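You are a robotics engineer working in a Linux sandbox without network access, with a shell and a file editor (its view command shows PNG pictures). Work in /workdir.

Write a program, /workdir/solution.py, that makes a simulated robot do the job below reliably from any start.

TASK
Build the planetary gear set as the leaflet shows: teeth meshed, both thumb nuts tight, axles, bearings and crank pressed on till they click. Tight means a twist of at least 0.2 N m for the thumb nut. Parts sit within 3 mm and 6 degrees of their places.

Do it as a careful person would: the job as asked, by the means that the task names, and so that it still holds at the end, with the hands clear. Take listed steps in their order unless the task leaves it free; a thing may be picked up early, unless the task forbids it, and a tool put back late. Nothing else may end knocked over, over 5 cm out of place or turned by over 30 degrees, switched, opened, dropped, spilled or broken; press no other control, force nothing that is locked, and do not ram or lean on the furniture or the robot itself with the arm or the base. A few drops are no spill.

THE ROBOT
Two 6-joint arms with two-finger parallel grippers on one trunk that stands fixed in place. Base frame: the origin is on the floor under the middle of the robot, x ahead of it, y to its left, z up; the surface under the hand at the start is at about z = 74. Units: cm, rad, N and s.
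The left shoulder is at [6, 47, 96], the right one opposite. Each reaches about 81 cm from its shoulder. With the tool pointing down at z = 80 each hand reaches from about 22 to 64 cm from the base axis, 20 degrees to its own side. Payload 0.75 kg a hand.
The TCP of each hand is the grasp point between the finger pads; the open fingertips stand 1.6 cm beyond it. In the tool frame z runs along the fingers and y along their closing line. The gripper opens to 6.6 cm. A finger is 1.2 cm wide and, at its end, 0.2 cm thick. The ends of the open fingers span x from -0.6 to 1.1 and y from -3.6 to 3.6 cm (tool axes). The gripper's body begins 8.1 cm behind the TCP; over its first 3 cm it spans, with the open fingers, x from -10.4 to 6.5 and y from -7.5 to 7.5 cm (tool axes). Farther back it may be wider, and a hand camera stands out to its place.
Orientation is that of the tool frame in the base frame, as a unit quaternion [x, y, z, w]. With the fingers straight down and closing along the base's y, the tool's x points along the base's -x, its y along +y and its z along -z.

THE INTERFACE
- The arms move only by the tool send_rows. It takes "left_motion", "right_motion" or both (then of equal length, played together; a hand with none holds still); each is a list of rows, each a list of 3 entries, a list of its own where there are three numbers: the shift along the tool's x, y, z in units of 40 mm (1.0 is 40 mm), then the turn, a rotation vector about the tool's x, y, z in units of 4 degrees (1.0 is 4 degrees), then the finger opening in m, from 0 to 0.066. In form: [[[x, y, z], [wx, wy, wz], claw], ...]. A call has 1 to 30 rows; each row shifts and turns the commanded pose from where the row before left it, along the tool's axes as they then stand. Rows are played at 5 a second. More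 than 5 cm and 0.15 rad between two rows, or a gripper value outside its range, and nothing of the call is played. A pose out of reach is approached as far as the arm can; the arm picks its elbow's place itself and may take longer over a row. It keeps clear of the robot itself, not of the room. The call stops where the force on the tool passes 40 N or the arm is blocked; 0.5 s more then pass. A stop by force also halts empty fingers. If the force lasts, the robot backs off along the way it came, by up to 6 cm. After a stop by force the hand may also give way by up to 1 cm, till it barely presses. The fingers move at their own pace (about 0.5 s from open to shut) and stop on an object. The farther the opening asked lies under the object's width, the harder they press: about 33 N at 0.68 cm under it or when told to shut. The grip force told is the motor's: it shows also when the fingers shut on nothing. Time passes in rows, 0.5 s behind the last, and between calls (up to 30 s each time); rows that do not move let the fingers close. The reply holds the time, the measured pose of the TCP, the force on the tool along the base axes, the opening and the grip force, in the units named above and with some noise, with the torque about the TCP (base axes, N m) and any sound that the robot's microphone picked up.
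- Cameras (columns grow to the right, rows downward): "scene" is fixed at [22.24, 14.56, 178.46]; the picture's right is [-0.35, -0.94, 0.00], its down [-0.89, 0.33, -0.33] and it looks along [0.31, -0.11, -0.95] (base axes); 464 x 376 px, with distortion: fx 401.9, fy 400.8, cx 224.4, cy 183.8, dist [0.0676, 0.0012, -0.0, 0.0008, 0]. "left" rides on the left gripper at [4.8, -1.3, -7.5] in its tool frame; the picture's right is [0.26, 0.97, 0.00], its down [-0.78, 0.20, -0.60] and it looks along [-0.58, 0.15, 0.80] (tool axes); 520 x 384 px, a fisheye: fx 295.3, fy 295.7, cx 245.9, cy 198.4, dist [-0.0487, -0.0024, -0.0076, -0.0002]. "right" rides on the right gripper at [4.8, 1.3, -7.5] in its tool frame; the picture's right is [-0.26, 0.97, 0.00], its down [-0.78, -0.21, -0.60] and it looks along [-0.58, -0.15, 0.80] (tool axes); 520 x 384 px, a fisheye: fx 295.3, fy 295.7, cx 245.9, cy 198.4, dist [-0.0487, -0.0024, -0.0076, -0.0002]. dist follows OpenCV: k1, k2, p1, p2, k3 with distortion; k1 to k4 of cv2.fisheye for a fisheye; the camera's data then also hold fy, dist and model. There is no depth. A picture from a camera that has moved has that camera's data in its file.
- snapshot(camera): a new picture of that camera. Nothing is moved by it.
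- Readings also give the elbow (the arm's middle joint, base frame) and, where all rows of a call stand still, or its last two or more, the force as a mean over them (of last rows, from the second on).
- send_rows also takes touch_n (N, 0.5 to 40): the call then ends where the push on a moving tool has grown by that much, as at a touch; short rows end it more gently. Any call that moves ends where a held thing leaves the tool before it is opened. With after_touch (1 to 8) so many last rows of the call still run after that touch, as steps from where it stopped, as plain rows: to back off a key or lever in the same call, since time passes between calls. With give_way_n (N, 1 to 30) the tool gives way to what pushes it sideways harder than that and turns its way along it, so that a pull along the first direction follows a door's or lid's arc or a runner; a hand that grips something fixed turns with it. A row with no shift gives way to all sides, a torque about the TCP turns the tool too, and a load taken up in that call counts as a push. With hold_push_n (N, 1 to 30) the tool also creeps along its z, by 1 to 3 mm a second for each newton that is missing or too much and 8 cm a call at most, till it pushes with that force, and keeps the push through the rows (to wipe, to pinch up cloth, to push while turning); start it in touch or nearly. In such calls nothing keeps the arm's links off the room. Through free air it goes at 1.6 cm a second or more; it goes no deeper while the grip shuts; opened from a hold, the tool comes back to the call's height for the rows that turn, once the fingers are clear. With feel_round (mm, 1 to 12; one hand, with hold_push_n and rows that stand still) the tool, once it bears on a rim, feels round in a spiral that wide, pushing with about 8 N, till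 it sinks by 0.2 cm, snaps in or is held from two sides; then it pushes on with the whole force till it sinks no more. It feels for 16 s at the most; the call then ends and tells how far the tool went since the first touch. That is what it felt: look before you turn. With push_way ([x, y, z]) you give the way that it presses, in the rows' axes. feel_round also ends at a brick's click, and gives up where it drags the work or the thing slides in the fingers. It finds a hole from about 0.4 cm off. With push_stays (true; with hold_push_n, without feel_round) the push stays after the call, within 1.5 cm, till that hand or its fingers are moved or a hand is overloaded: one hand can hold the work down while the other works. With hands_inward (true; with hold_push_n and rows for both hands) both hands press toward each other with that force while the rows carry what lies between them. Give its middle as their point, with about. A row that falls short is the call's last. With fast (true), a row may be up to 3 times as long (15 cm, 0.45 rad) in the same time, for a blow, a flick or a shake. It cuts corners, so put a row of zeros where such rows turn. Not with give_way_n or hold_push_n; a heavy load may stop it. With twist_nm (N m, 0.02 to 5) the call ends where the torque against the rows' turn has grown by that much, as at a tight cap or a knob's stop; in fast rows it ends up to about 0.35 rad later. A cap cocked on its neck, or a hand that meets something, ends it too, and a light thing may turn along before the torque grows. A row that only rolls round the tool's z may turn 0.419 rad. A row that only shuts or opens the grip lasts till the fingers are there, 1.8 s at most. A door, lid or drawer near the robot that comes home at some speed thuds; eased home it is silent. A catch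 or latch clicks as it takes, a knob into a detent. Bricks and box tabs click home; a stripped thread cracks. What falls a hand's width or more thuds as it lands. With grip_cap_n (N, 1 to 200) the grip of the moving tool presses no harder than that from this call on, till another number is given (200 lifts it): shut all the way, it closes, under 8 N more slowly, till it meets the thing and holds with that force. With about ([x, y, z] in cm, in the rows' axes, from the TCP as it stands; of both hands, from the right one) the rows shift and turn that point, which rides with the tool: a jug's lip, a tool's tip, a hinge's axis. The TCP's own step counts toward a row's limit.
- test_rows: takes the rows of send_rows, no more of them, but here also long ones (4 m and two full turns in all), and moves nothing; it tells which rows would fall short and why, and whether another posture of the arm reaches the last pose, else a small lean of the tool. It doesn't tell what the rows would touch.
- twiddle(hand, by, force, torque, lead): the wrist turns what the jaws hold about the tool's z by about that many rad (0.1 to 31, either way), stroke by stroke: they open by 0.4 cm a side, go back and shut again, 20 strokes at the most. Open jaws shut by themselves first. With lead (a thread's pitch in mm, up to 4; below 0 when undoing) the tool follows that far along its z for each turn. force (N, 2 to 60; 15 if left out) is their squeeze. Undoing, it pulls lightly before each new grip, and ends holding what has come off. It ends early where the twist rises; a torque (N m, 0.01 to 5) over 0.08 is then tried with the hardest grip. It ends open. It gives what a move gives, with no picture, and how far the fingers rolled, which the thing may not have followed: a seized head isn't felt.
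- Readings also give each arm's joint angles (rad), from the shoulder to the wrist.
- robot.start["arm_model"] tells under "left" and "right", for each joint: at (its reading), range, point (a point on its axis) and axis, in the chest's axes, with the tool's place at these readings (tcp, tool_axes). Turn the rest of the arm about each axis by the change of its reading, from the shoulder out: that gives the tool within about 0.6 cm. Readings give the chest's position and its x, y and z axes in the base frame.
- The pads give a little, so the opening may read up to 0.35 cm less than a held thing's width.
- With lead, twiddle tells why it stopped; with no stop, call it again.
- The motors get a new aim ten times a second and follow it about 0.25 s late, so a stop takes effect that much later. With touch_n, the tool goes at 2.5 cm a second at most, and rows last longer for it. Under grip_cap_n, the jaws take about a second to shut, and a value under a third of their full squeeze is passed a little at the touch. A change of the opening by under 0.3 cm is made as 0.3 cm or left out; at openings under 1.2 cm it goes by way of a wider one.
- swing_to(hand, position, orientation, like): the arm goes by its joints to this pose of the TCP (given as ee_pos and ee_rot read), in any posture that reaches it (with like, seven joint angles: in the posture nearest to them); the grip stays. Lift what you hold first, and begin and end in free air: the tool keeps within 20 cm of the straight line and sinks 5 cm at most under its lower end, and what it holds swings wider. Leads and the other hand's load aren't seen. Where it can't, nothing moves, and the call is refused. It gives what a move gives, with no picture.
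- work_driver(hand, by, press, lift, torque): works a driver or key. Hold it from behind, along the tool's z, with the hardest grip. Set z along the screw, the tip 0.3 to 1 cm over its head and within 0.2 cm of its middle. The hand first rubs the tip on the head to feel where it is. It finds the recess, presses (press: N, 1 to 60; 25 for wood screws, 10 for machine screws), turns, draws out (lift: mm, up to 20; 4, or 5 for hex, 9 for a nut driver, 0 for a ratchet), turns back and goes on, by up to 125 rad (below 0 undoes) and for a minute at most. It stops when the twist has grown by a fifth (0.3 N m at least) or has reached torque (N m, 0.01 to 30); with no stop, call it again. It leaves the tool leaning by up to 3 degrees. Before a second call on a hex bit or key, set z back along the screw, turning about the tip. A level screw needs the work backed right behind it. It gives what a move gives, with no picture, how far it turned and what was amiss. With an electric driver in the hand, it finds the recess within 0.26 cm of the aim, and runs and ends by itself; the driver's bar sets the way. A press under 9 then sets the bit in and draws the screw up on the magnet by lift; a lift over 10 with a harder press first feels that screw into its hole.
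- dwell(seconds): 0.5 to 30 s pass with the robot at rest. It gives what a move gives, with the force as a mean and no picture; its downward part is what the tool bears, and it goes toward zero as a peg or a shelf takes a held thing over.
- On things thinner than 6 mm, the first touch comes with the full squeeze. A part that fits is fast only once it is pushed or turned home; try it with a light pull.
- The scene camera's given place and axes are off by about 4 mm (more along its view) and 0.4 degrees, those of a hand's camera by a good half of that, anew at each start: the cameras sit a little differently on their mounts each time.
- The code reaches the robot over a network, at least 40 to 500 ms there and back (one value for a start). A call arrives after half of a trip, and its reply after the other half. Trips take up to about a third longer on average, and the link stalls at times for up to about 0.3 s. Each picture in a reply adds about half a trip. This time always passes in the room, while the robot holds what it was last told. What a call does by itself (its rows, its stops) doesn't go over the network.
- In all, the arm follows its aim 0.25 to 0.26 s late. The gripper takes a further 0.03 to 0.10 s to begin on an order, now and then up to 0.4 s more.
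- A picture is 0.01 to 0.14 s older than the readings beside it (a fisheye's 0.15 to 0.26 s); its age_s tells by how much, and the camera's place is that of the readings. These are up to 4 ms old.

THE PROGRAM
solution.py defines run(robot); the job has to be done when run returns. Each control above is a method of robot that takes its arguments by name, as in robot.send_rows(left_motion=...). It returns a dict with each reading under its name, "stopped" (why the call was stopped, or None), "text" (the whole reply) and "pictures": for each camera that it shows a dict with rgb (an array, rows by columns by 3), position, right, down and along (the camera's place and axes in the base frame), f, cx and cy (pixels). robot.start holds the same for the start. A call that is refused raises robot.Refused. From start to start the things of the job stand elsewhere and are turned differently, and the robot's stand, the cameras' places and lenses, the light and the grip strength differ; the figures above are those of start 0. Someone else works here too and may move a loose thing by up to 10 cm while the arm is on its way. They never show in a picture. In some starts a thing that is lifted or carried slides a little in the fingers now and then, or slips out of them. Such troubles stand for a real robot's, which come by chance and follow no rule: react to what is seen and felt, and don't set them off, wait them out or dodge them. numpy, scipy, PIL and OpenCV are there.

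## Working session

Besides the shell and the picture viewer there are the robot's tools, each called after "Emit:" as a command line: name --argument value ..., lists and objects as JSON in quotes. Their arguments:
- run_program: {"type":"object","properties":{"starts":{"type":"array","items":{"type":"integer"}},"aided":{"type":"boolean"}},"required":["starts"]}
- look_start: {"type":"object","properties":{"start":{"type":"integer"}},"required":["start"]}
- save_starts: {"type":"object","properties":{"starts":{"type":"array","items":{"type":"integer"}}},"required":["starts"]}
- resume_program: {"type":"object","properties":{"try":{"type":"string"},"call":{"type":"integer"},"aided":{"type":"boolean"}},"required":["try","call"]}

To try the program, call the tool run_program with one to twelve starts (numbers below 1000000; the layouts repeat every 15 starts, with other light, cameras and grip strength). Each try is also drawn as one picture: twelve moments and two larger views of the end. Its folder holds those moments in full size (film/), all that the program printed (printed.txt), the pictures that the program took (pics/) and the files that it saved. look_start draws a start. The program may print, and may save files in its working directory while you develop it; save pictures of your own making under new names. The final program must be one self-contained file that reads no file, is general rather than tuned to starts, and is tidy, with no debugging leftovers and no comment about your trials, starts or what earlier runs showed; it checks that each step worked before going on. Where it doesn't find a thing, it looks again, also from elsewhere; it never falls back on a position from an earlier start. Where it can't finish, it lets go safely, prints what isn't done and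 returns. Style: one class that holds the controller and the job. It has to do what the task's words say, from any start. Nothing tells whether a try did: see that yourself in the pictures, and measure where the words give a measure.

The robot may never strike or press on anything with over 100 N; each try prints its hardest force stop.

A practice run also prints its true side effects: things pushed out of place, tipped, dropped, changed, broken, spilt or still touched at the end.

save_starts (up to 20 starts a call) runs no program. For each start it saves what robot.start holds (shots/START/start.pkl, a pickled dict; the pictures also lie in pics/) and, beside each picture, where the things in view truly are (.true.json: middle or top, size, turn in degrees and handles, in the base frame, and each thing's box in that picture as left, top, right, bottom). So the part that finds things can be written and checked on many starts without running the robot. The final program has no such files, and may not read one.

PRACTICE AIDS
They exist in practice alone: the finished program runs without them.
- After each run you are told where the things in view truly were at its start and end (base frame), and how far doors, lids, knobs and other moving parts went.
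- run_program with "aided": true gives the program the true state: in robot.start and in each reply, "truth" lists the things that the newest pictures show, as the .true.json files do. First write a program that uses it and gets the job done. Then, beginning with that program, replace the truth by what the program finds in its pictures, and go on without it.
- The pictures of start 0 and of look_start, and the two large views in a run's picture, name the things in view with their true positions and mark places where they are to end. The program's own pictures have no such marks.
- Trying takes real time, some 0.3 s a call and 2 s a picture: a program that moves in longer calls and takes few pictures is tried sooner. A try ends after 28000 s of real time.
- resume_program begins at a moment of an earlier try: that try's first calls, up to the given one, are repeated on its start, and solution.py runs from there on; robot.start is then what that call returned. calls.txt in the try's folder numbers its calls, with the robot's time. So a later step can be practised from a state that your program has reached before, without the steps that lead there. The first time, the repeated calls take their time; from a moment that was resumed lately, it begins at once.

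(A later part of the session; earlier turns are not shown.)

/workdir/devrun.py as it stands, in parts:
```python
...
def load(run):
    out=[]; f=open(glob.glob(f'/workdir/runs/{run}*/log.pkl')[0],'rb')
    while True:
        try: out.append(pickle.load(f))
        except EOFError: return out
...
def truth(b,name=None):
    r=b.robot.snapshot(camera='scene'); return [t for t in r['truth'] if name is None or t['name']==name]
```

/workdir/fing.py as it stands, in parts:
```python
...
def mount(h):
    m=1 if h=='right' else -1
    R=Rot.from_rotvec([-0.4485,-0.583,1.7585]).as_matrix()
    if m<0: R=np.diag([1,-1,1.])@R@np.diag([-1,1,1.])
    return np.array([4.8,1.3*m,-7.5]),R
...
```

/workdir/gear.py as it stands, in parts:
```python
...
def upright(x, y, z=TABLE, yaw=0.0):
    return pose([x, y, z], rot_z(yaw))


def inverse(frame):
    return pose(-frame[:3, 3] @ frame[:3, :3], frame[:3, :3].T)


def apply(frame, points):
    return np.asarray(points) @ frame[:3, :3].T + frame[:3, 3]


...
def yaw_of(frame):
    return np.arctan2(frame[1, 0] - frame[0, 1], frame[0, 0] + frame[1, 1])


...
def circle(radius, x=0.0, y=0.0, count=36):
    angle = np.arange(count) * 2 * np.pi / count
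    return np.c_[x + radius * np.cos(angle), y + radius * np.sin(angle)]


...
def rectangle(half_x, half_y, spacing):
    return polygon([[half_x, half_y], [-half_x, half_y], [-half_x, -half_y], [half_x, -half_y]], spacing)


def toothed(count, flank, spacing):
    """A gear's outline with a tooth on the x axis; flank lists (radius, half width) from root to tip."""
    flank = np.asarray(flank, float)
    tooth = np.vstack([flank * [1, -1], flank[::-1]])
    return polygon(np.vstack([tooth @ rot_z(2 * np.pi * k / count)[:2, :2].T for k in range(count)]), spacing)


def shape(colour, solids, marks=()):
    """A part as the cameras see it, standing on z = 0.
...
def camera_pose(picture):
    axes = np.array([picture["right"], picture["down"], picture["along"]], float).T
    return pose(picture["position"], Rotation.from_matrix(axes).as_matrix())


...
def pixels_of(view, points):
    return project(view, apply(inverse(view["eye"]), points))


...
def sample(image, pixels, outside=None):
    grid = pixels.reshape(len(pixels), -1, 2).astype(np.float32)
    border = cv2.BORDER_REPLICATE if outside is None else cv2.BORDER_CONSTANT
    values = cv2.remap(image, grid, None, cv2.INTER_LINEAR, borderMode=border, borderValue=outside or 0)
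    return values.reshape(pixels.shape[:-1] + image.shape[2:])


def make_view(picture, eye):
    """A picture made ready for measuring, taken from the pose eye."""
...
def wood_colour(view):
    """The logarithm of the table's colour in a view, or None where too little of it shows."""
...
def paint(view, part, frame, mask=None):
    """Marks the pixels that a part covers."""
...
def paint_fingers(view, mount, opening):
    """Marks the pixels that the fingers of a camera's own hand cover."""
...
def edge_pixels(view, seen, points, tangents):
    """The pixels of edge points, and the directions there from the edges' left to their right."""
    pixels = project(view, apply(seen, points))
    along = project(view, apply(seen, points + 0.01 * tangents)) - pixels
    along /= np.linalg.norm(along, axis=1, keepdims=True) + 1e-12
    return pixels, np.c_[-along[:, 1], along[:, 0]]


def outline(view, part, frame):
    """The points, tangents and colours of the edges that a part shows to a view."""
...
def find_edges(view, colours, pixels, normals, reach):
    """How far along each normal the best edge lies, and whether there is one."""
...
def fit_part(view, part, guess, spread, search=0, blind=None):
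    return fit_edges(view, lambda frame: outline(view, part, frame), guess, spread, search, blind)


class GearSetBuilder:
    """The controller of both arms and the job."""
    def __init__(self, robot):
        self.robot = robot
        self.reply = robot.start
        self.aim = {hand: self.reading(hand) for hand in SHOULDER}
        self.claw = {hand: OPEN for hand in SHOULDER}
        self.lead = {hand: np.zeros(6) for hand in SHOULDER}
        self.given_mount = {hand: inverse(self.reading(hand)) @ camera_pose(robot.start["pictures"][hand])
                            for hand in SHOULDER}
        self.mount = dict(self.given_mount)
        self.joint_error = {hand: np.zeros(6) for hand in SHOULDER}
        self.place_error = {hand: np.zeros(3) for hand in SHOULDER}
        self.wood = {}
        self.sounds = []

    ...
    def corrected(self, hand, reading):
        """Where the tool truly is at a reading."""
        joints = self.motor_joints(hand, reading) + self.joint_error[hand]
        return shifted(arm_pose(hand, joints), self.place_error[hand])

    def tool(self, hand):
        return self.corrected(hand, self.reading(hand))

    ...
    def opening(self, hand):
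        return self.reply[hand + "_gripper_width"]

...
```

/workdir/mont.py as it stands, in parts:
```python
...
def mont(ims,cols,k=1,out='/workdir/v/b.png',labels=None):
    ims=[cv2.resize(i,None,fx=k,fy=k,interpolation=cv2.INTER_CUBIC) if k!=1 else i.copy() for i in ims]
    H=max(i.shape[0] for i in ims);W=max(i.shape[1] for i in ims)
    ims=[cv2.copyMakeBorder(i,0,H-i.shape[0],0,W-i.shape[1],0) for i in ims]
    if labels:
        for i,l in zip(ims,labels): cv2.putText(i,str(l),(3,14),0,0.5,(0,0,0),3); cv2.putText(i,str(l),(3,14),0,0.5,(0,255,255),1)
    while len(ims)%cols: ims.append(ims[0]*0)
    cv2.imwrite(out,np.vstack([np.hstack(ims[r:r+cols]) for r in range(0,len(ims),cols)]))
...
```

View /workdir/v/b.png

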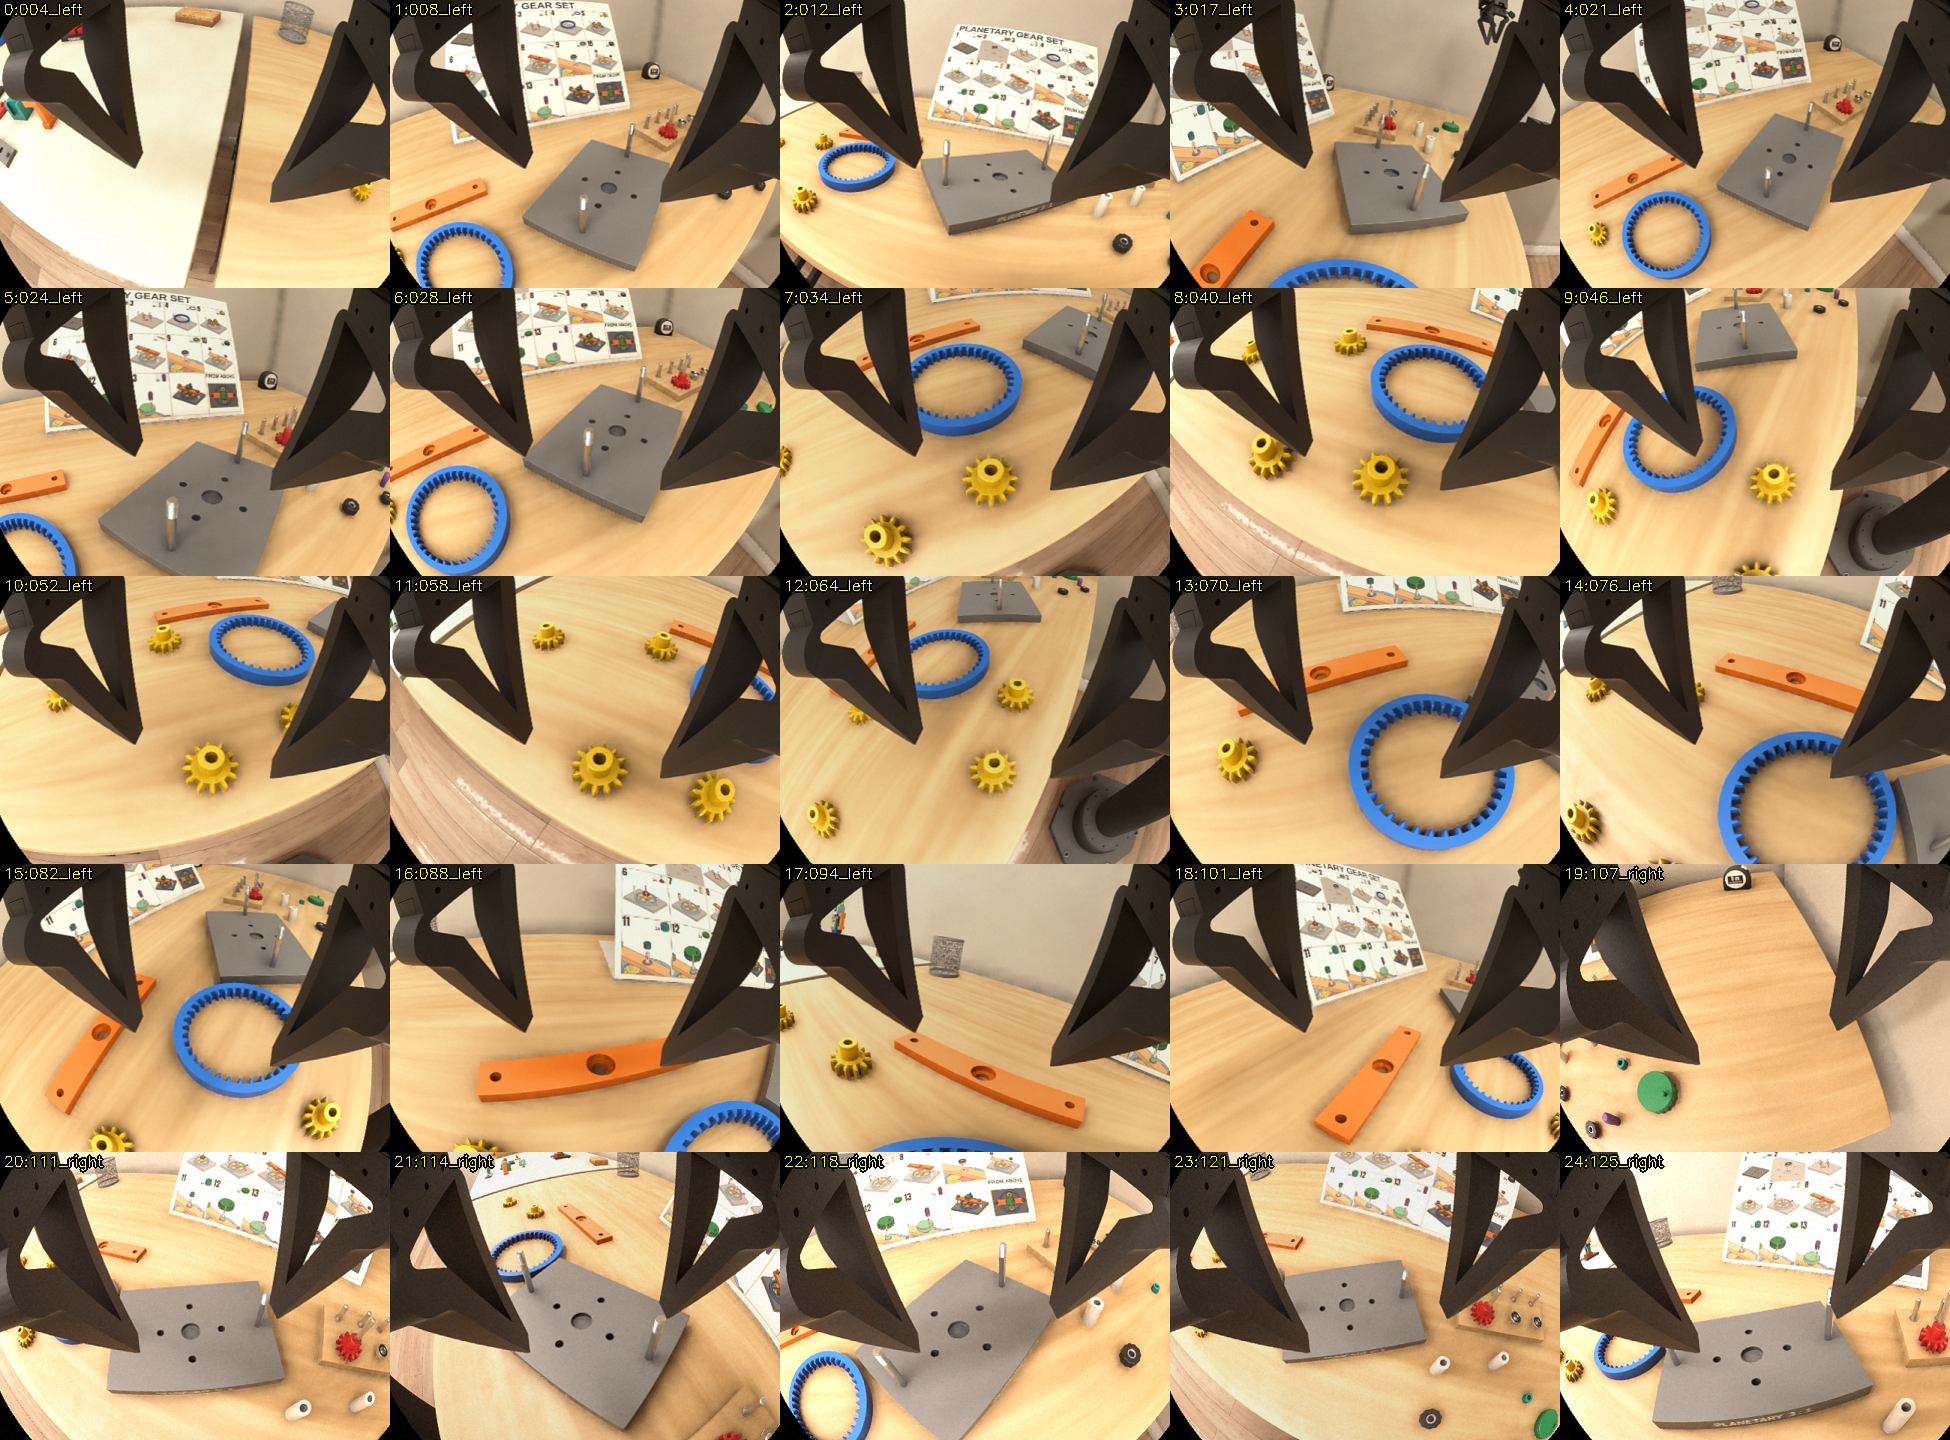

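```bash
cd /workdir && python3 mont.py 009 3 1.2 26,27,28,34,37,38,39,40,41 && cp v/b.png v/a.png && python3 mont.py 009 4 2.2 43,44,46,47,48,49,50,51 100,30,330,220
```

```text
52Traceback (most recent call last):
  File "/workdir/mont.py", line 15, in <module>
    box=[int(x) for x in sys.argv[5:9]] if len(sys.argv)>5 else None
         ~~~^^^
ValueError: invalid literal for int() with base 10: '100,30,330,220'
```

View /workdir/v/a.png

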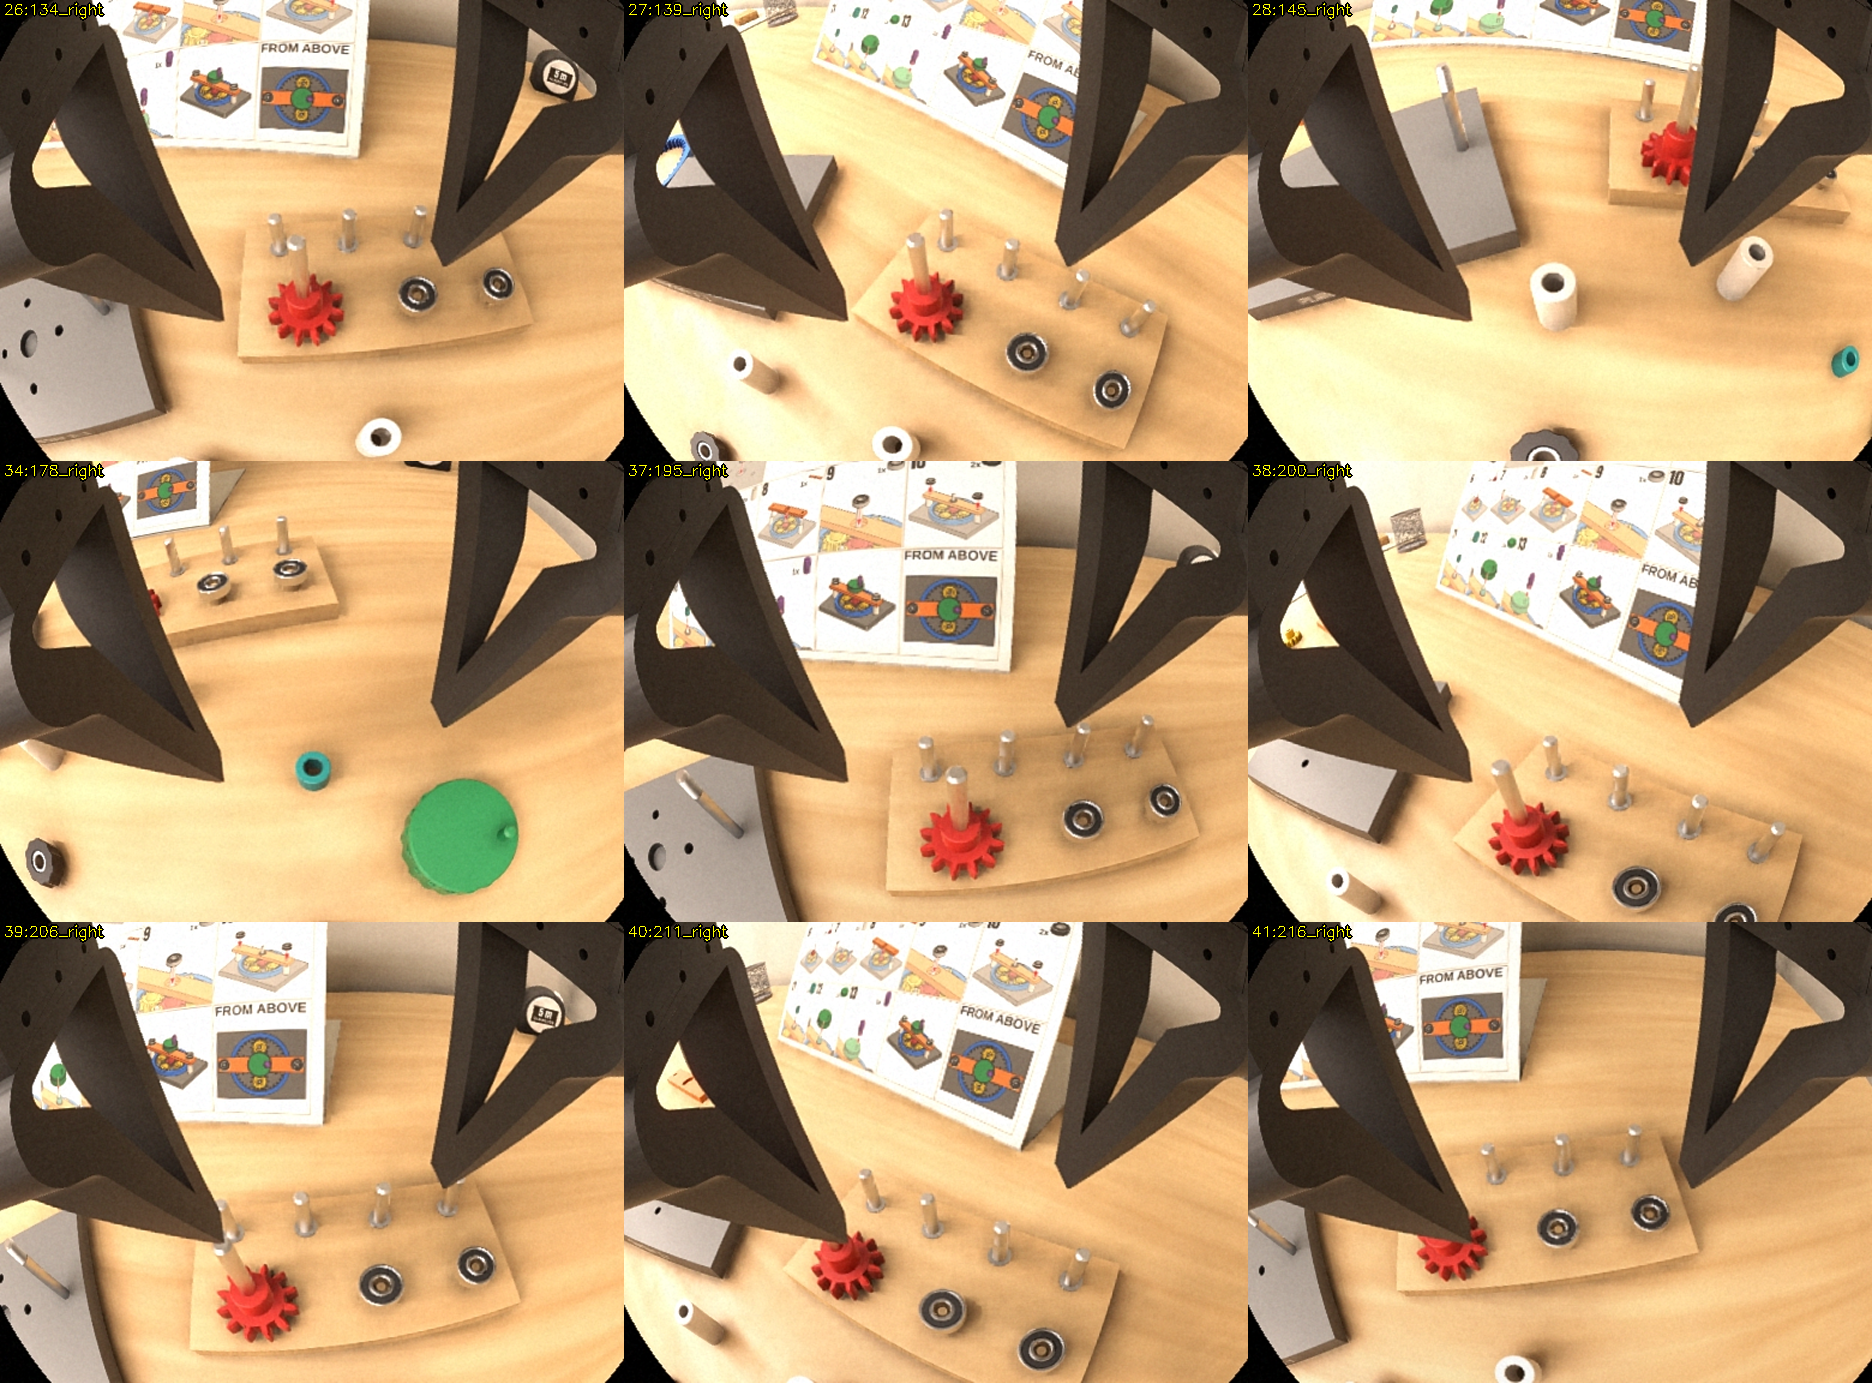

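```bash
cd /workdir && python3 mont.py 009 3 2.6 43,44,45,46,47,48,49,50,51 140 40 380 200
```

```text
52
```

View /workdir/v/b.png

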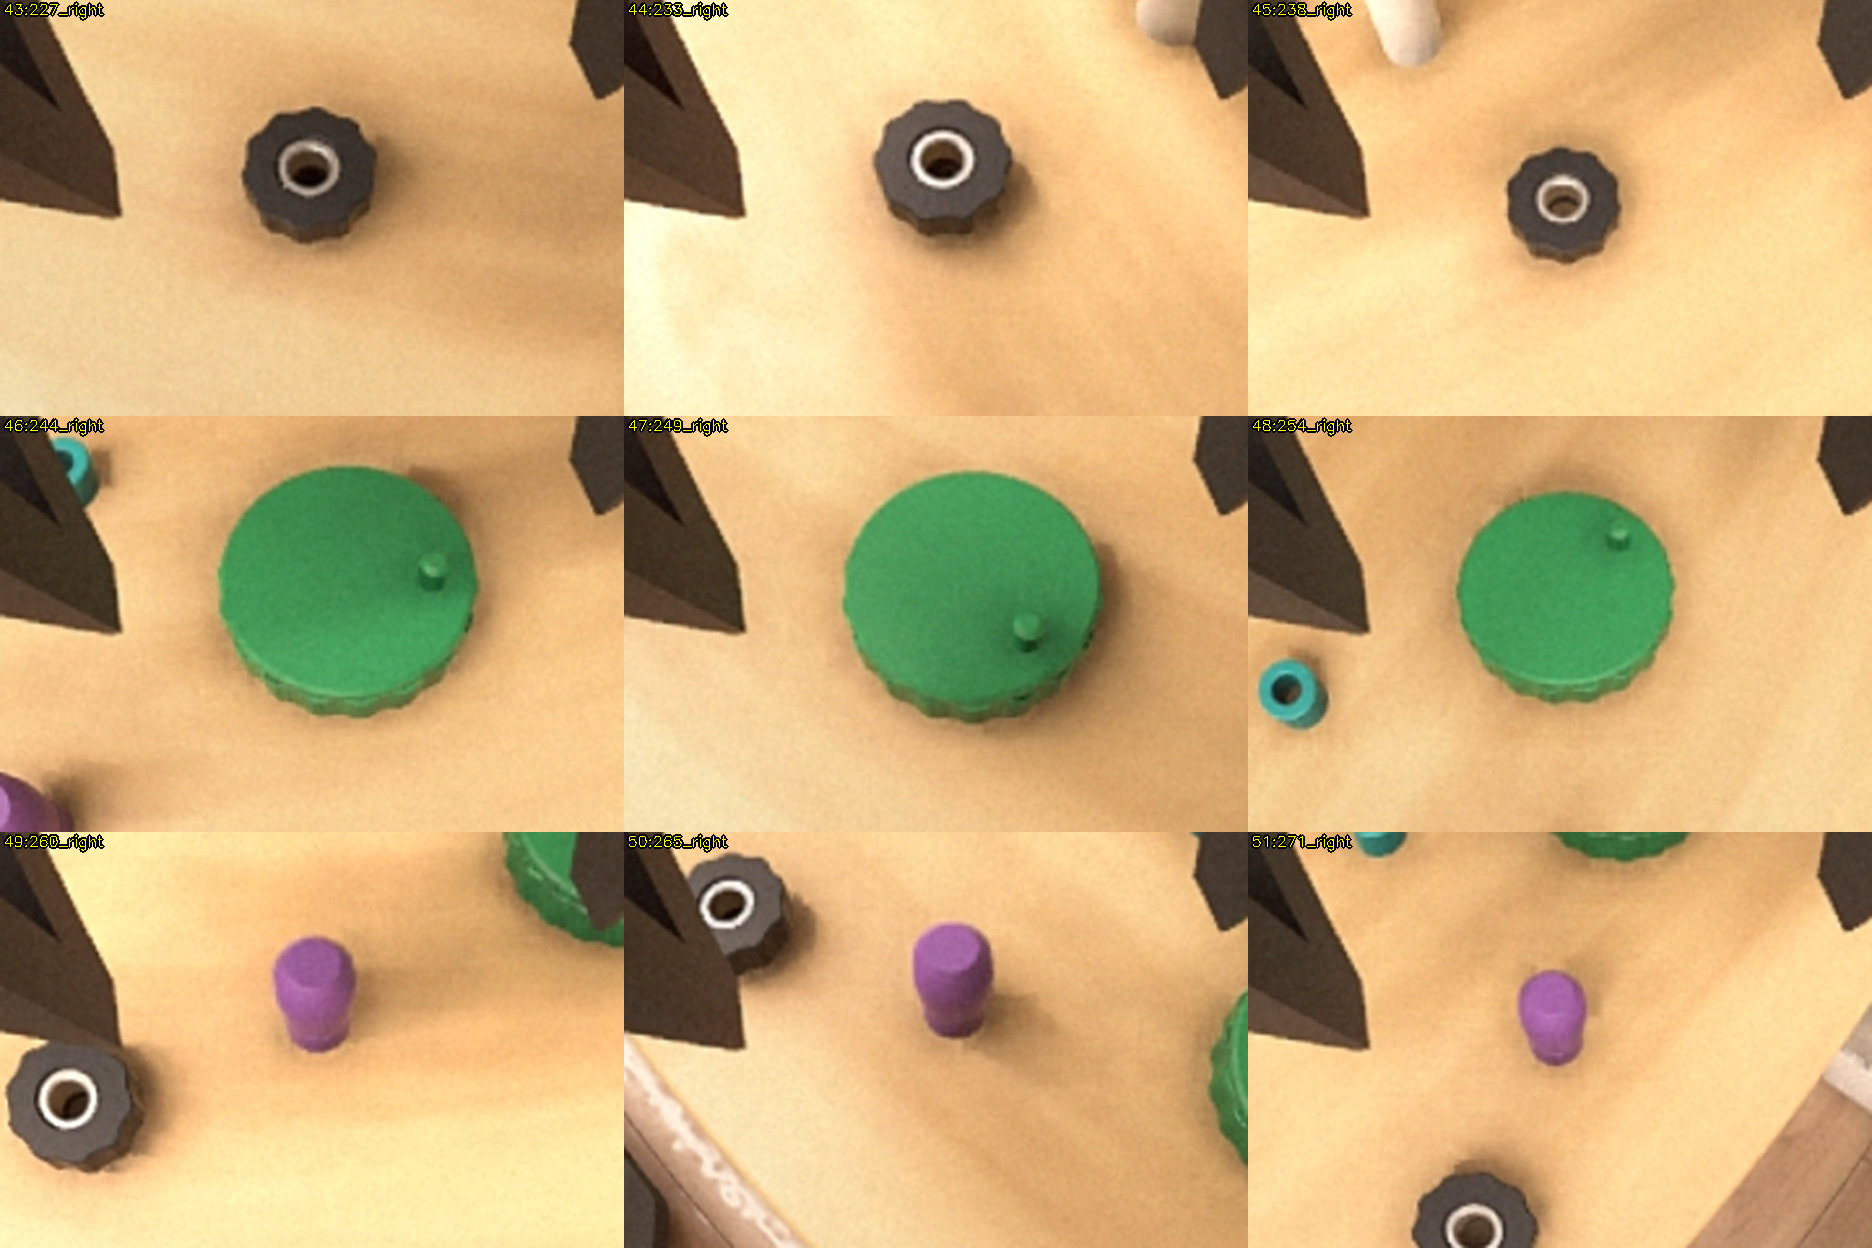

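```bash
cd /workdir && python3 -c "
from devrun import *
L=load('009')
seen={}
for name,n,kw,r in L:
    if isinstance(r,dict) and 'truth' in r:
        for t in r['truth']:
            k=(t['name'],tuple(t.get('centre',t.get('top',[]))))
            if k not in seen:
                seen[k]=1; print(n,{a:b for a,b in t.items() if a not in('box','boxes')})
"
```

```text
0 {'name': 'gear set base', 'centre': [58.7, -8.9, 77.9], 'size': [19.6, 14.4, 7.8], 'yaw': -60.0, 'tilt': 0, 'foot_top_z': [74.0, 81.8]}
0 {'name': 'planet gear', 'centre': [44.9, 14.8, 75.3], 'size': [4.1, 4.1, 2.6], 'yaw': -82.0, 'tilt': 0, 'foot_top_z': [74.0, 76.6]}
0 {'name': 'planet gear', 'centre': [43.2, 23.9, 75.3], 'size': [4.1, 4.1, 2.6], 'yaw': -72.0, 'tilt': 0, 'foot_top_z': [74.0, 76.6]}
0 {'name': 'planet gear', 'centre': [60.1, 24.6, 75.3], 'size': [4.1, 4.1, 2.6], 'yaw': -102.0, 'tilt': 0, 'foot_top_z': [74.0, 76.6]}
0 {'name': 'planet gear', 'centre': [54.9, 37.5, 75.3], 'size': [4.1, 4.1, 2.6], 'yaw': -48.0, 'tilt': 0, 'foot_top_z': [74.0, 76.6]}
0 {'name': 'ring gear', 'centre': [56.4, 13.2, 74.7], 'size': [13.2, 13.2, 1.4], 'yaw': -96.0, 'tilt': 0, 'foot_top_z': [74.0, 75.4]}
0 {'name': 'sun gear', 'centre': [64.1, -28.7, 78.5], 'size': [4.0, 4.0, 7.4], 'yaw': -84.0, 'tilt': 0, 'foot_top_z': [74.8, 82.2]}
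0 {'name': 'bridge bar', 'centre': [67.9, 15.6, 74.5], 'size': [18.8, 3.2, 1.0], 'yaw': -85.0, 'tilt': 0, 'foot_top_z': [74.0, 75.0]}
0 {'name': 'spacer sleeve', 'centre': [54.2, -23.7, 75.7], 'size': [1.8, 1.8, 3.4], 'yaw': -95.0, 'tilt': 0, 'foot_top_z': [74.0, 77.4]}
0 {'name': 'spacer sleeve', 'centre': [57.1, -32.4, 75.7], 'size': [1.8, 1.8, 3.4], 'yaw': -118.0, 'tilt': 0, 'foot_top_z': [74.0, 77.4]}
0 {'name': 'shaft collar', 'centre': [52.6, -39.9, 74.5], 'size': [1.6, 1.6, 1.1], 'yaw': -119.0, 'tilt': 0, 'foot_top_z': [74.0, 75.1]}
0 {'name': 'planet axle', 'centre': [68.5, -26.7, 76.3], 'size': [1.3, 1.3, 4.2], 'yaw': -84.0, 'tilt': 0, 'foot_top_z': [74.2, 78.4]}
0 {'name': 'planet axle', 'centre': [68.9, -30.9, 76.3], 'size': [1.3, 1.3, 4.2], 'yaw': -84.0, 'tilt': 0, 'foot_top_z': [74.2, 78.4]}
0 {'name': 'planet axle', 'centre': [69.3, -35.1, 76.3], 'size': [1.3, 1.3, 4.2], 'yaw': -84.0, 'tilt': 0, 'foot_top_z': [74.2, 78.4]}
0 {'name': 'planet axle', 'centre': [69.8, -39.2, 76.3], 'size': [1.3, 1.3, 4.2], 'yaw': -84.0, 'tilt': 0, 'foot_top_z': [74.2, 78.4]}
0 {'name': 'ball bearing', 'centre': [64.7, -34.6, 76.5], 'size': [2.2, 2.2, 0.7], 'yaw': -84.0, 'tilt': 0, 'foot_top_z': [76.2, 76.9]}
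55 {'name': 'ring gear', 'centre': [55.2, 8.9, 74.7], 'size': [13.2, 13.2, 1.4], 'yaw': -96.0, 'tilt': 0, 'foot_top_z': [74.0, 75.4]}
```

```bash
cd /workdir && cat > off.py <<'EOF'
"""Offline helpers: views of a run, overlays."""
import sys; sys.path.insert(0,'/workdir')
import gear; from gear import *
from devrun import *
from mont import mont
import pickle,glob
class Dummy:
    def __init__(s,start): s.start=start; s.Refused=Exception
def builder(run,ck):
    n,st=pickle.load(open(glob.glob(f'/workdir/runs/{run}*/ck_{ck}.pkl')[0],'rb'))
    b=GearSetBuilder.__new__(GearSetBuilder); b.__dict__.update(st); return b
def views_of(run,b):
    out=[]; last=None
    for name,n,kw,r in load(run):
        if name!='snapshot':
            if isinstance(r,dict) and 'left_ee_pos' in r: last=r
            continue
        cam=kw['camera']; p=r['pictures'][cam]
        def mk(cam=cam,p=p,last=last,n=n):
            b.reply=last
            if cam=='scene': v=make_view(p,camera_pose(p))
            else:
                reading=camera_pose(p)@inverse(b.given_mount[cam]); tool=b.corrected(cam,reading)
                v=make_view(p,tool@b.mount[cam]); v.update(reading=reading,tool=tool,rim=v['blind'])
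                v['blind']=v['rim']|paint_fingers(v,b.mount[cam],last[cam+'_gripper_width'])
            w=b.wood.get(cam); v['wood']=wood_colour(v) if w is None else w; v['raw']=p['rgb']; v['cam']=cam; v['n']=n
            return v
        out.append(mk)
    return out
def overlay(v,items,size=None,k=5,at=None,dots=True):
    """items: list of (part, frame)"""
    c=pixels_of(v,apply(items[0][1],[0,0,items[0][0]['height']/2]) if at is None else at)
    if size is None:
        m=paint(v,*items[0]); ys,xs=np.nonzero(m); size=int(max(np.ptp(xs),np.ptp(ys))/2+10) if len(xs) else 40
    k=min(k,200/size)
    A=np.array([[-k,0,k*(c[0]+size)],[0,-k,k*(c[1]+size)]]) if v['cam']!='scene' else np.array([[k,0,k*(size-c[0])],[0,k,k*(size-c[1])]])
    im=cv2.warpAffine(np.ascontiguousarray(v['raw'][...,::-1]),A,(int(2*size*k),)*2,flags=cv2.INTER_CUBIC)
    for part,f in items if dots else ():
        P,T,C=outline(v,part,f)
        for u in pixels_of(v,apply(f,P))@A[:,:2].T+A[:,2]:
            if np.all(np.abs(u)<5000): cv2.circle(im,(int(u[0]*16),int(u[1]*16)),14,(255,0,255) if part['colour'] in('green','yellow') else (0,255,0),-1,cv2.LINE_AA,4)
    return im
def refine(views,guesses,make,p0,spread=(1,1,1e-3,1e-4,1e-4,.3),steps=None):
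    """shared shape parameters by least squares on edge offsets"""
    p=np.array(p0,float); fr=[fit_part(v,make(p),g,spread,search=20)[0] for v,g in zip(views,guesses)]
    for it in range(6):
        JJ=np.eye(len(p))*1.0; Jr=np.zeros(len(p)); rs=[]
        for i,v in enumerate(views):
            part=make(p); fr[i],share,n,_=fit_part(v,part,fr[i],spread)
            P,T,C=outline(v,part,fr[i]); pix,nr=edge_pixels(v,inverse(v['eye'])@fr[i],P,T)
            ok=sample(cv2.dilate(v['blind'],np.ones((5,5),np.uint8)),pix,255)==0; P,C,pix,nr=P[ok],C[ok],pix[ok],nr[ok]
            off,found=find_edges(v,C,pix,nr,3); cols=[]
            for j in range(len(p)):
                q=p.copy(); q[j]+=0.02; P2,T2,C2=outline(v,make(q),fr[i]); pix2=pixels_of(v,apply(fr[i],P2))
                d=np.linalg.norm(P[:,None]-P2[None],axis=2); m=d.argmin(1); cols.append(((pix2[m]-pix)*nr).sum(1)/0.02*(d.min(1)<0.035))
            J=np.array(cols).T; W=apply(fr[i],P)
            N=np.stack([((pixels_of(v,W+1e-3*a)-pix)*nr).sum(1)/1e-3 for a in np.eye(3)[:2]],1)
            w=np.sqrt(found/(1+(off/0.8)**2)**2); J,N,r=J*w[:,None],N*w[:,None],off*w
            Pn=np.eye(len(r))-N@np.linalg.pinv(N); JJ+=J.T@Pn@J; Jr+=J.T@Pn@r; rs.append(np.median(np.abs(off[found])))
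        p+=np.clip(np.linalg.solve(JJ,Jr),-.15,.15)
    return p,fr,np.array(rs)
EOF
cat > dims.py <<'EOF'
from off import *
b=builder('009','cal'); V=views_of('009',b); ims=[]
def do(name,idx,xy,z,make,p0,yaw=0,spread=(1,1,1e-3,1e-4,1e-4,.3)):
    vs=[V[i]() for i in idx]; p,fr,rs=refine(vs,[upright(*xy,z,np.radians(yaw))]*len(vs),make,p0,spread)
    print(name,np.round(p,3).tolist(),rs,[f[:2,3].round(2).tolist() for f in fr])
    ims.extend(overlay(v,[(make(p),f)]) for v,f in list(zip(vs,fr))[:2])
do('planet',[7,8,9],(44.9,14.8),74,lambda p:shape('yellow',[([toothed(12,[[p[0],p[1]],[1.8,p[2]],[2.04,p[3]]],.16)],0,p[4]),([circle(p[5])],p[4],2.6)],[(circle(p[6],count=20),2.6,'dark')]),[1.4,.23,.19,.07,1.0,.9,.43],-82)
do('sun',[26,27,37,38],(64.1,-28.7),74.8,lambda p:shape('red',[([toothed(12,[[p[0],p[1]],[1.8,p[2]],[2.0,p[3]]],.16)],.6,p[4]),([circle(p[5])],p[4],p[6])]),[1.4,.23,.19,.07,1.6,.9,3.2],-84)
do('ring',[13,14,15],(55.2,8.9),74,lambda p:shape('blue',[([circle(p[0],count=120),toothed(36,[[p[1],p[2]],[p[3],p[4]]],.3)[::-1]],0,1.4)]),[6.6,5.76,.26,5.15,.08],-96)
do('bar',[16,17,18],(67.9,15.6),74,lambda p:shape('orange',[([rectangle(p[0],p[1],.4)],0,1.0)],[(circle(p[2],x,0,14),1.0,'dark') for x in (8,-8)]+[(circle(p[3]),1.0,'dark')]),[9.4,1.6,.45,1.1],-85)
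do('sleeve',[28,29,30],(54.2,-23.7),74,lambda p:shape('white',[([circle(p[0])],0,p[1])],[(circle(p[2],count=20),p[1],'dark')]),[.9,3.4,.45])
do('collar',[34,35,36],(52.6,-39.9),74,lambda p:shape('green',[([circle(p[0])],0,p[1])],[(circle(p[2],count=20),p[1],'dark')]),[.8,1.1,.43])
do('nut',[43,44,45],(47.2,-24.4),74,lambda p:shape('dark',[([circle(p[0])],0,p[1])],[(circle(p[2],count=20)[::-1],p[3],'dark')]),[1.4,1.2,.6,1.2])
do('crank',[46,47,48],(48,-45.5),74,lambda p:shape('green',[([circle(p[0],count=60)],0,p[1])]),[2.6,1.6])
do('knob',[49,50,51],(44.2,-38.6),74,lambda p:shape('purple',[([circle(p[0])],0,1.2),([circle(p[1])],p[2],p[3]),([circle(p[4])],p[3],p[5])]),[.65,.75,1.5,2.2,.55,2.6])
do('bearing',[26,27,37,39,41],(64.7,-34.6),76.2,lambda p:shape(None,[([circle(1.1)],0,.7)],[(circle(p[0]),.7,'dark'),(circle(p[1],count=20)[::-1],.7,'dark')]),[.92,.6])
mont(ims,5)
EOF
python3 dims.py
```

```text
planet [1.389, 0.163, 0.087, -0.041, 1.207, 0.853, 0.411] [0.36 0.32 0.32] [[44.84, 14.76], [44.79, 14.68], [44.96, 14.78]]
sun [1.437, 0.252, 0.161, 0.025, 1.718, 0.889, 3.211] [1.24 0.7  1.15 1.17] [[64.1, -28.38], [64.3, -28.37], [63.4, -27.93], [64.05, -28.84]]
ring [6.476, 5.633, 0.35, 5.198, 0.052] [1.33 1.39 0.56] [[55.02, 8.93], [54.65, 8.9], [55.23, 8.96]]
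bar [9.012, 1.513, 0.397, 1.071] [0.14 0.4  0.31] [[67.64, 15.62], [67.38, 15.19], [67.85, 16.01]]
sleeve [0.886, 3.173, 0.431] [0.19 0.22 0.13] [[54.02, -23.14], [54.08, -23.14], [53.97, -23.07]]
collar [0.755, 1.003, 0.407] [0.15 0.17 0.15] [[52.61, -39.49], [52.68, -39.55], [52.58, -39.38]]
nut [1.378, 0.863, 0.641, 0.816] [0.26 0.34 0.23] [[47.21, -24.0], [47.24, -23.93], [47.15, -24.07]]
crank [2.589, 1.253] [0.33 0.39 0.22] [[48.36, -45.66], [48.45, -45.71], [48.34, -45.58]]
knob [0.672, 0.754, 1.552, 2.407, 0.769, 2.336] [0.11 0.17 0.14] [[44.3, -38.23], [44.39, -38.25], [44.26, -38.12]]
bearing [0.922, 0.583] [0.3  0.27 0.32 0.28 0.26] [[64.36, -34.0], [64.41, -34.12], [64.35, -33.98], [64.36, -34.12], [64.34, -34.15]]
```

View /workdir/v/b.png

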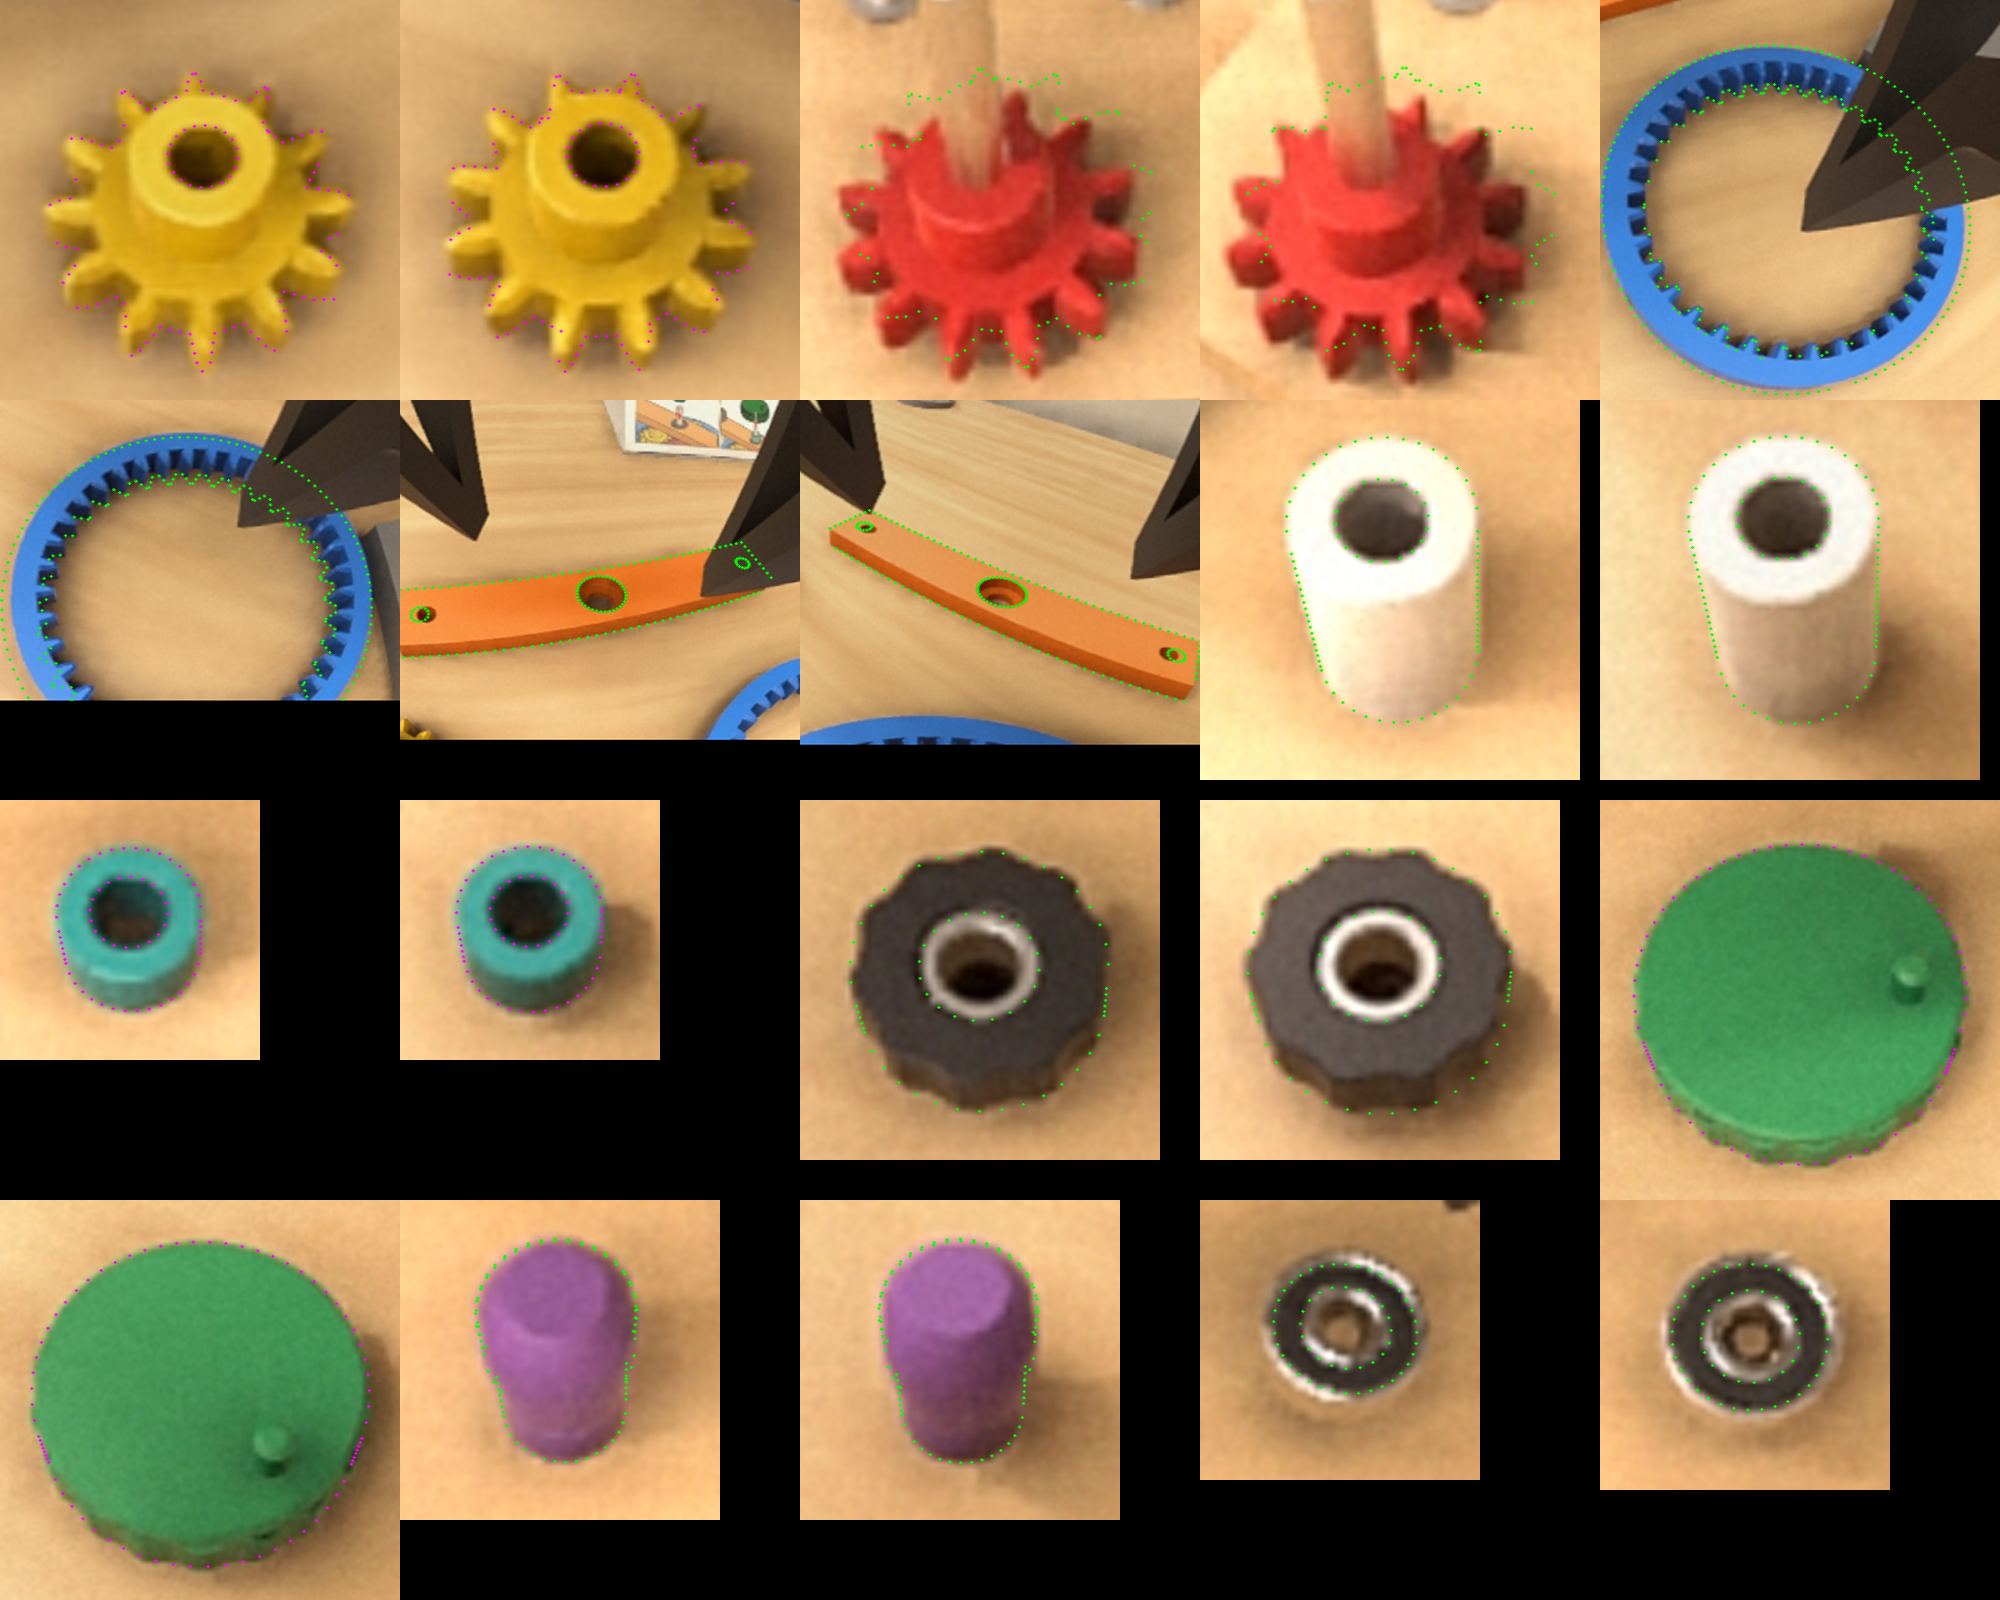

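```bash
cd /workdir && cat > dims.py <<'EOF'
from off import *
b=builder('009','cal'); V=views_of('009',b); ims=[]
def do(name,idx,xy,z,make,p0,yaw=0,spread=(1,1,1,.01,.01,.3)):
    vs=[V[i]() for i in idx]; p,fr,rs=refine(vs,[upright(*xy,z,np.radians(yaw))]*len(vs),make,p0,spread)
    print(name,np.round(p,3).tolist(),rs,[(f[:3,3]-[*xy,z]).round(2).tolist() for f in fr],[round(np.degrees(yaw_of(f)),1) for f in fr])
    ims.extend(overlay(v,[(make(p),f)],k=6) for v,f in list(zip(vs,fr))[:2])
do('planet',[7,8,9],(44.9,14.8),74,lambda p:shape('yellow',[([toothed(12,[[1.42,p[0]],[1.8,p[1]],[2.04,.04]],.16)],0,p[2]),([circle(p[3])],p[2],2.6)],[(circle(p[4],count=20),2.6,'dark')]),[.2,.15,1.2,.9,.43],-82)
do('sun',[26,27,37,38],(64.1,-28.7),74.8,lambda p:shape('red',[([toothed(12,[[1.42,p[0]],[1.8,p[1]],[2.0,.05]],.16)],.6,p[2]),([circle(.9)],p[2],2.4)]),[.2,.17,1.6],-84)
do('ring',[13,14,15,7,8],(55.2,8.9),74,lambda p:shape('blue',[([circle(6.6,count=120),toothed(36,[[p[0],p[1]],[p[2],p[3]]],.3)[::-1]],0,1.4)]),[5.76,.26,5.15,.08],-96)
do('ring5',[13,14,15,7,8],(55.2,8.9),74,lambda p:shape('blue',[([circle(6.6,count=120),toothed(36,[[p[0],p[1]],[p[2],p[3]]],.3)[::-1]],0,1.4)]),[5.76,.26,5.15,.08],-91)
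do('bar',[16,17,18],(67.9,15.6),74,lambda p:shape('orange',[([rectangle(9.4,p[0],.4)],0,1.0)],[(circle(p[1],x,0,14),1.0,'dark') for x in (p[3],-p[3])]+[(circle(p[2]),1.0,'dark')]),[1.6,.45,1.1,8],-85)
mont(ims,4)
EOF
python3 dims.py
```

```text
planet [0.216, 0.148, 1.116, 0.925, 0.435] [0.26 0.25 0.21] [[0.28, -0.21, -0.84], [0.26, -0.02, -0.89], [0.16, -0.4, -0.89]] [np.float64(-82.6), np.float64(-82.7), np.float64(-82.7)]
sun [0.171, 0.152, 1.626] [1.01 0.66 1.04 1.13] [[-0.09, 0.12, -0.81], [0.03, -0.02, 0.49], [-0.21, 0.19, -0.9], [-0.51, 0.67, -0.45]] [np.float64(-84.0), np.float64(-86.7), np.float64(-82.5), np.float64(-82.1)]
ring [5.735, 0.308, 5.174, -0.03] [0.23 0.4  0.21 2.22 2.15] [[0.1, -0.13, -0.5], [-0.06, -0.1, -0.49], [0.12, -0.25, -0.52], [0.74, 1.28, -0.74], [-0.33, 1.35, 0.59]] [np.float64(-91.7), np.float64(-100.0), np.float64(-101.4), np.float64(-93.0), np.float64(-92.1)]
ring5 [5.715, 0.277, 5.222, -0.027] [0.22 0.18 0.15 2.2  1.72] [[0.1, -0.13, -0.5], [0.06, -0.04, -0.48], [0.12, -0.26, -0.52], [0.8, 1.3, -1.18], [-0.53, 1.84, 0.82]] [np.float64(-91.6), np.float64(-91.9), np.float64(-91.4), np.float64(-91.6), np.float64(-87.0)]
bar [1.592, 0.446, 1.119, 8.016] [0.09 0.12 0.12] [[0.16, -0.14, -0.52], [0.11, -0.13, -0.53], [0.17, -0.15, -0.48]] [np.float64(-85.2), np.float64(-85.4), np.float64(-85.1)]
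```

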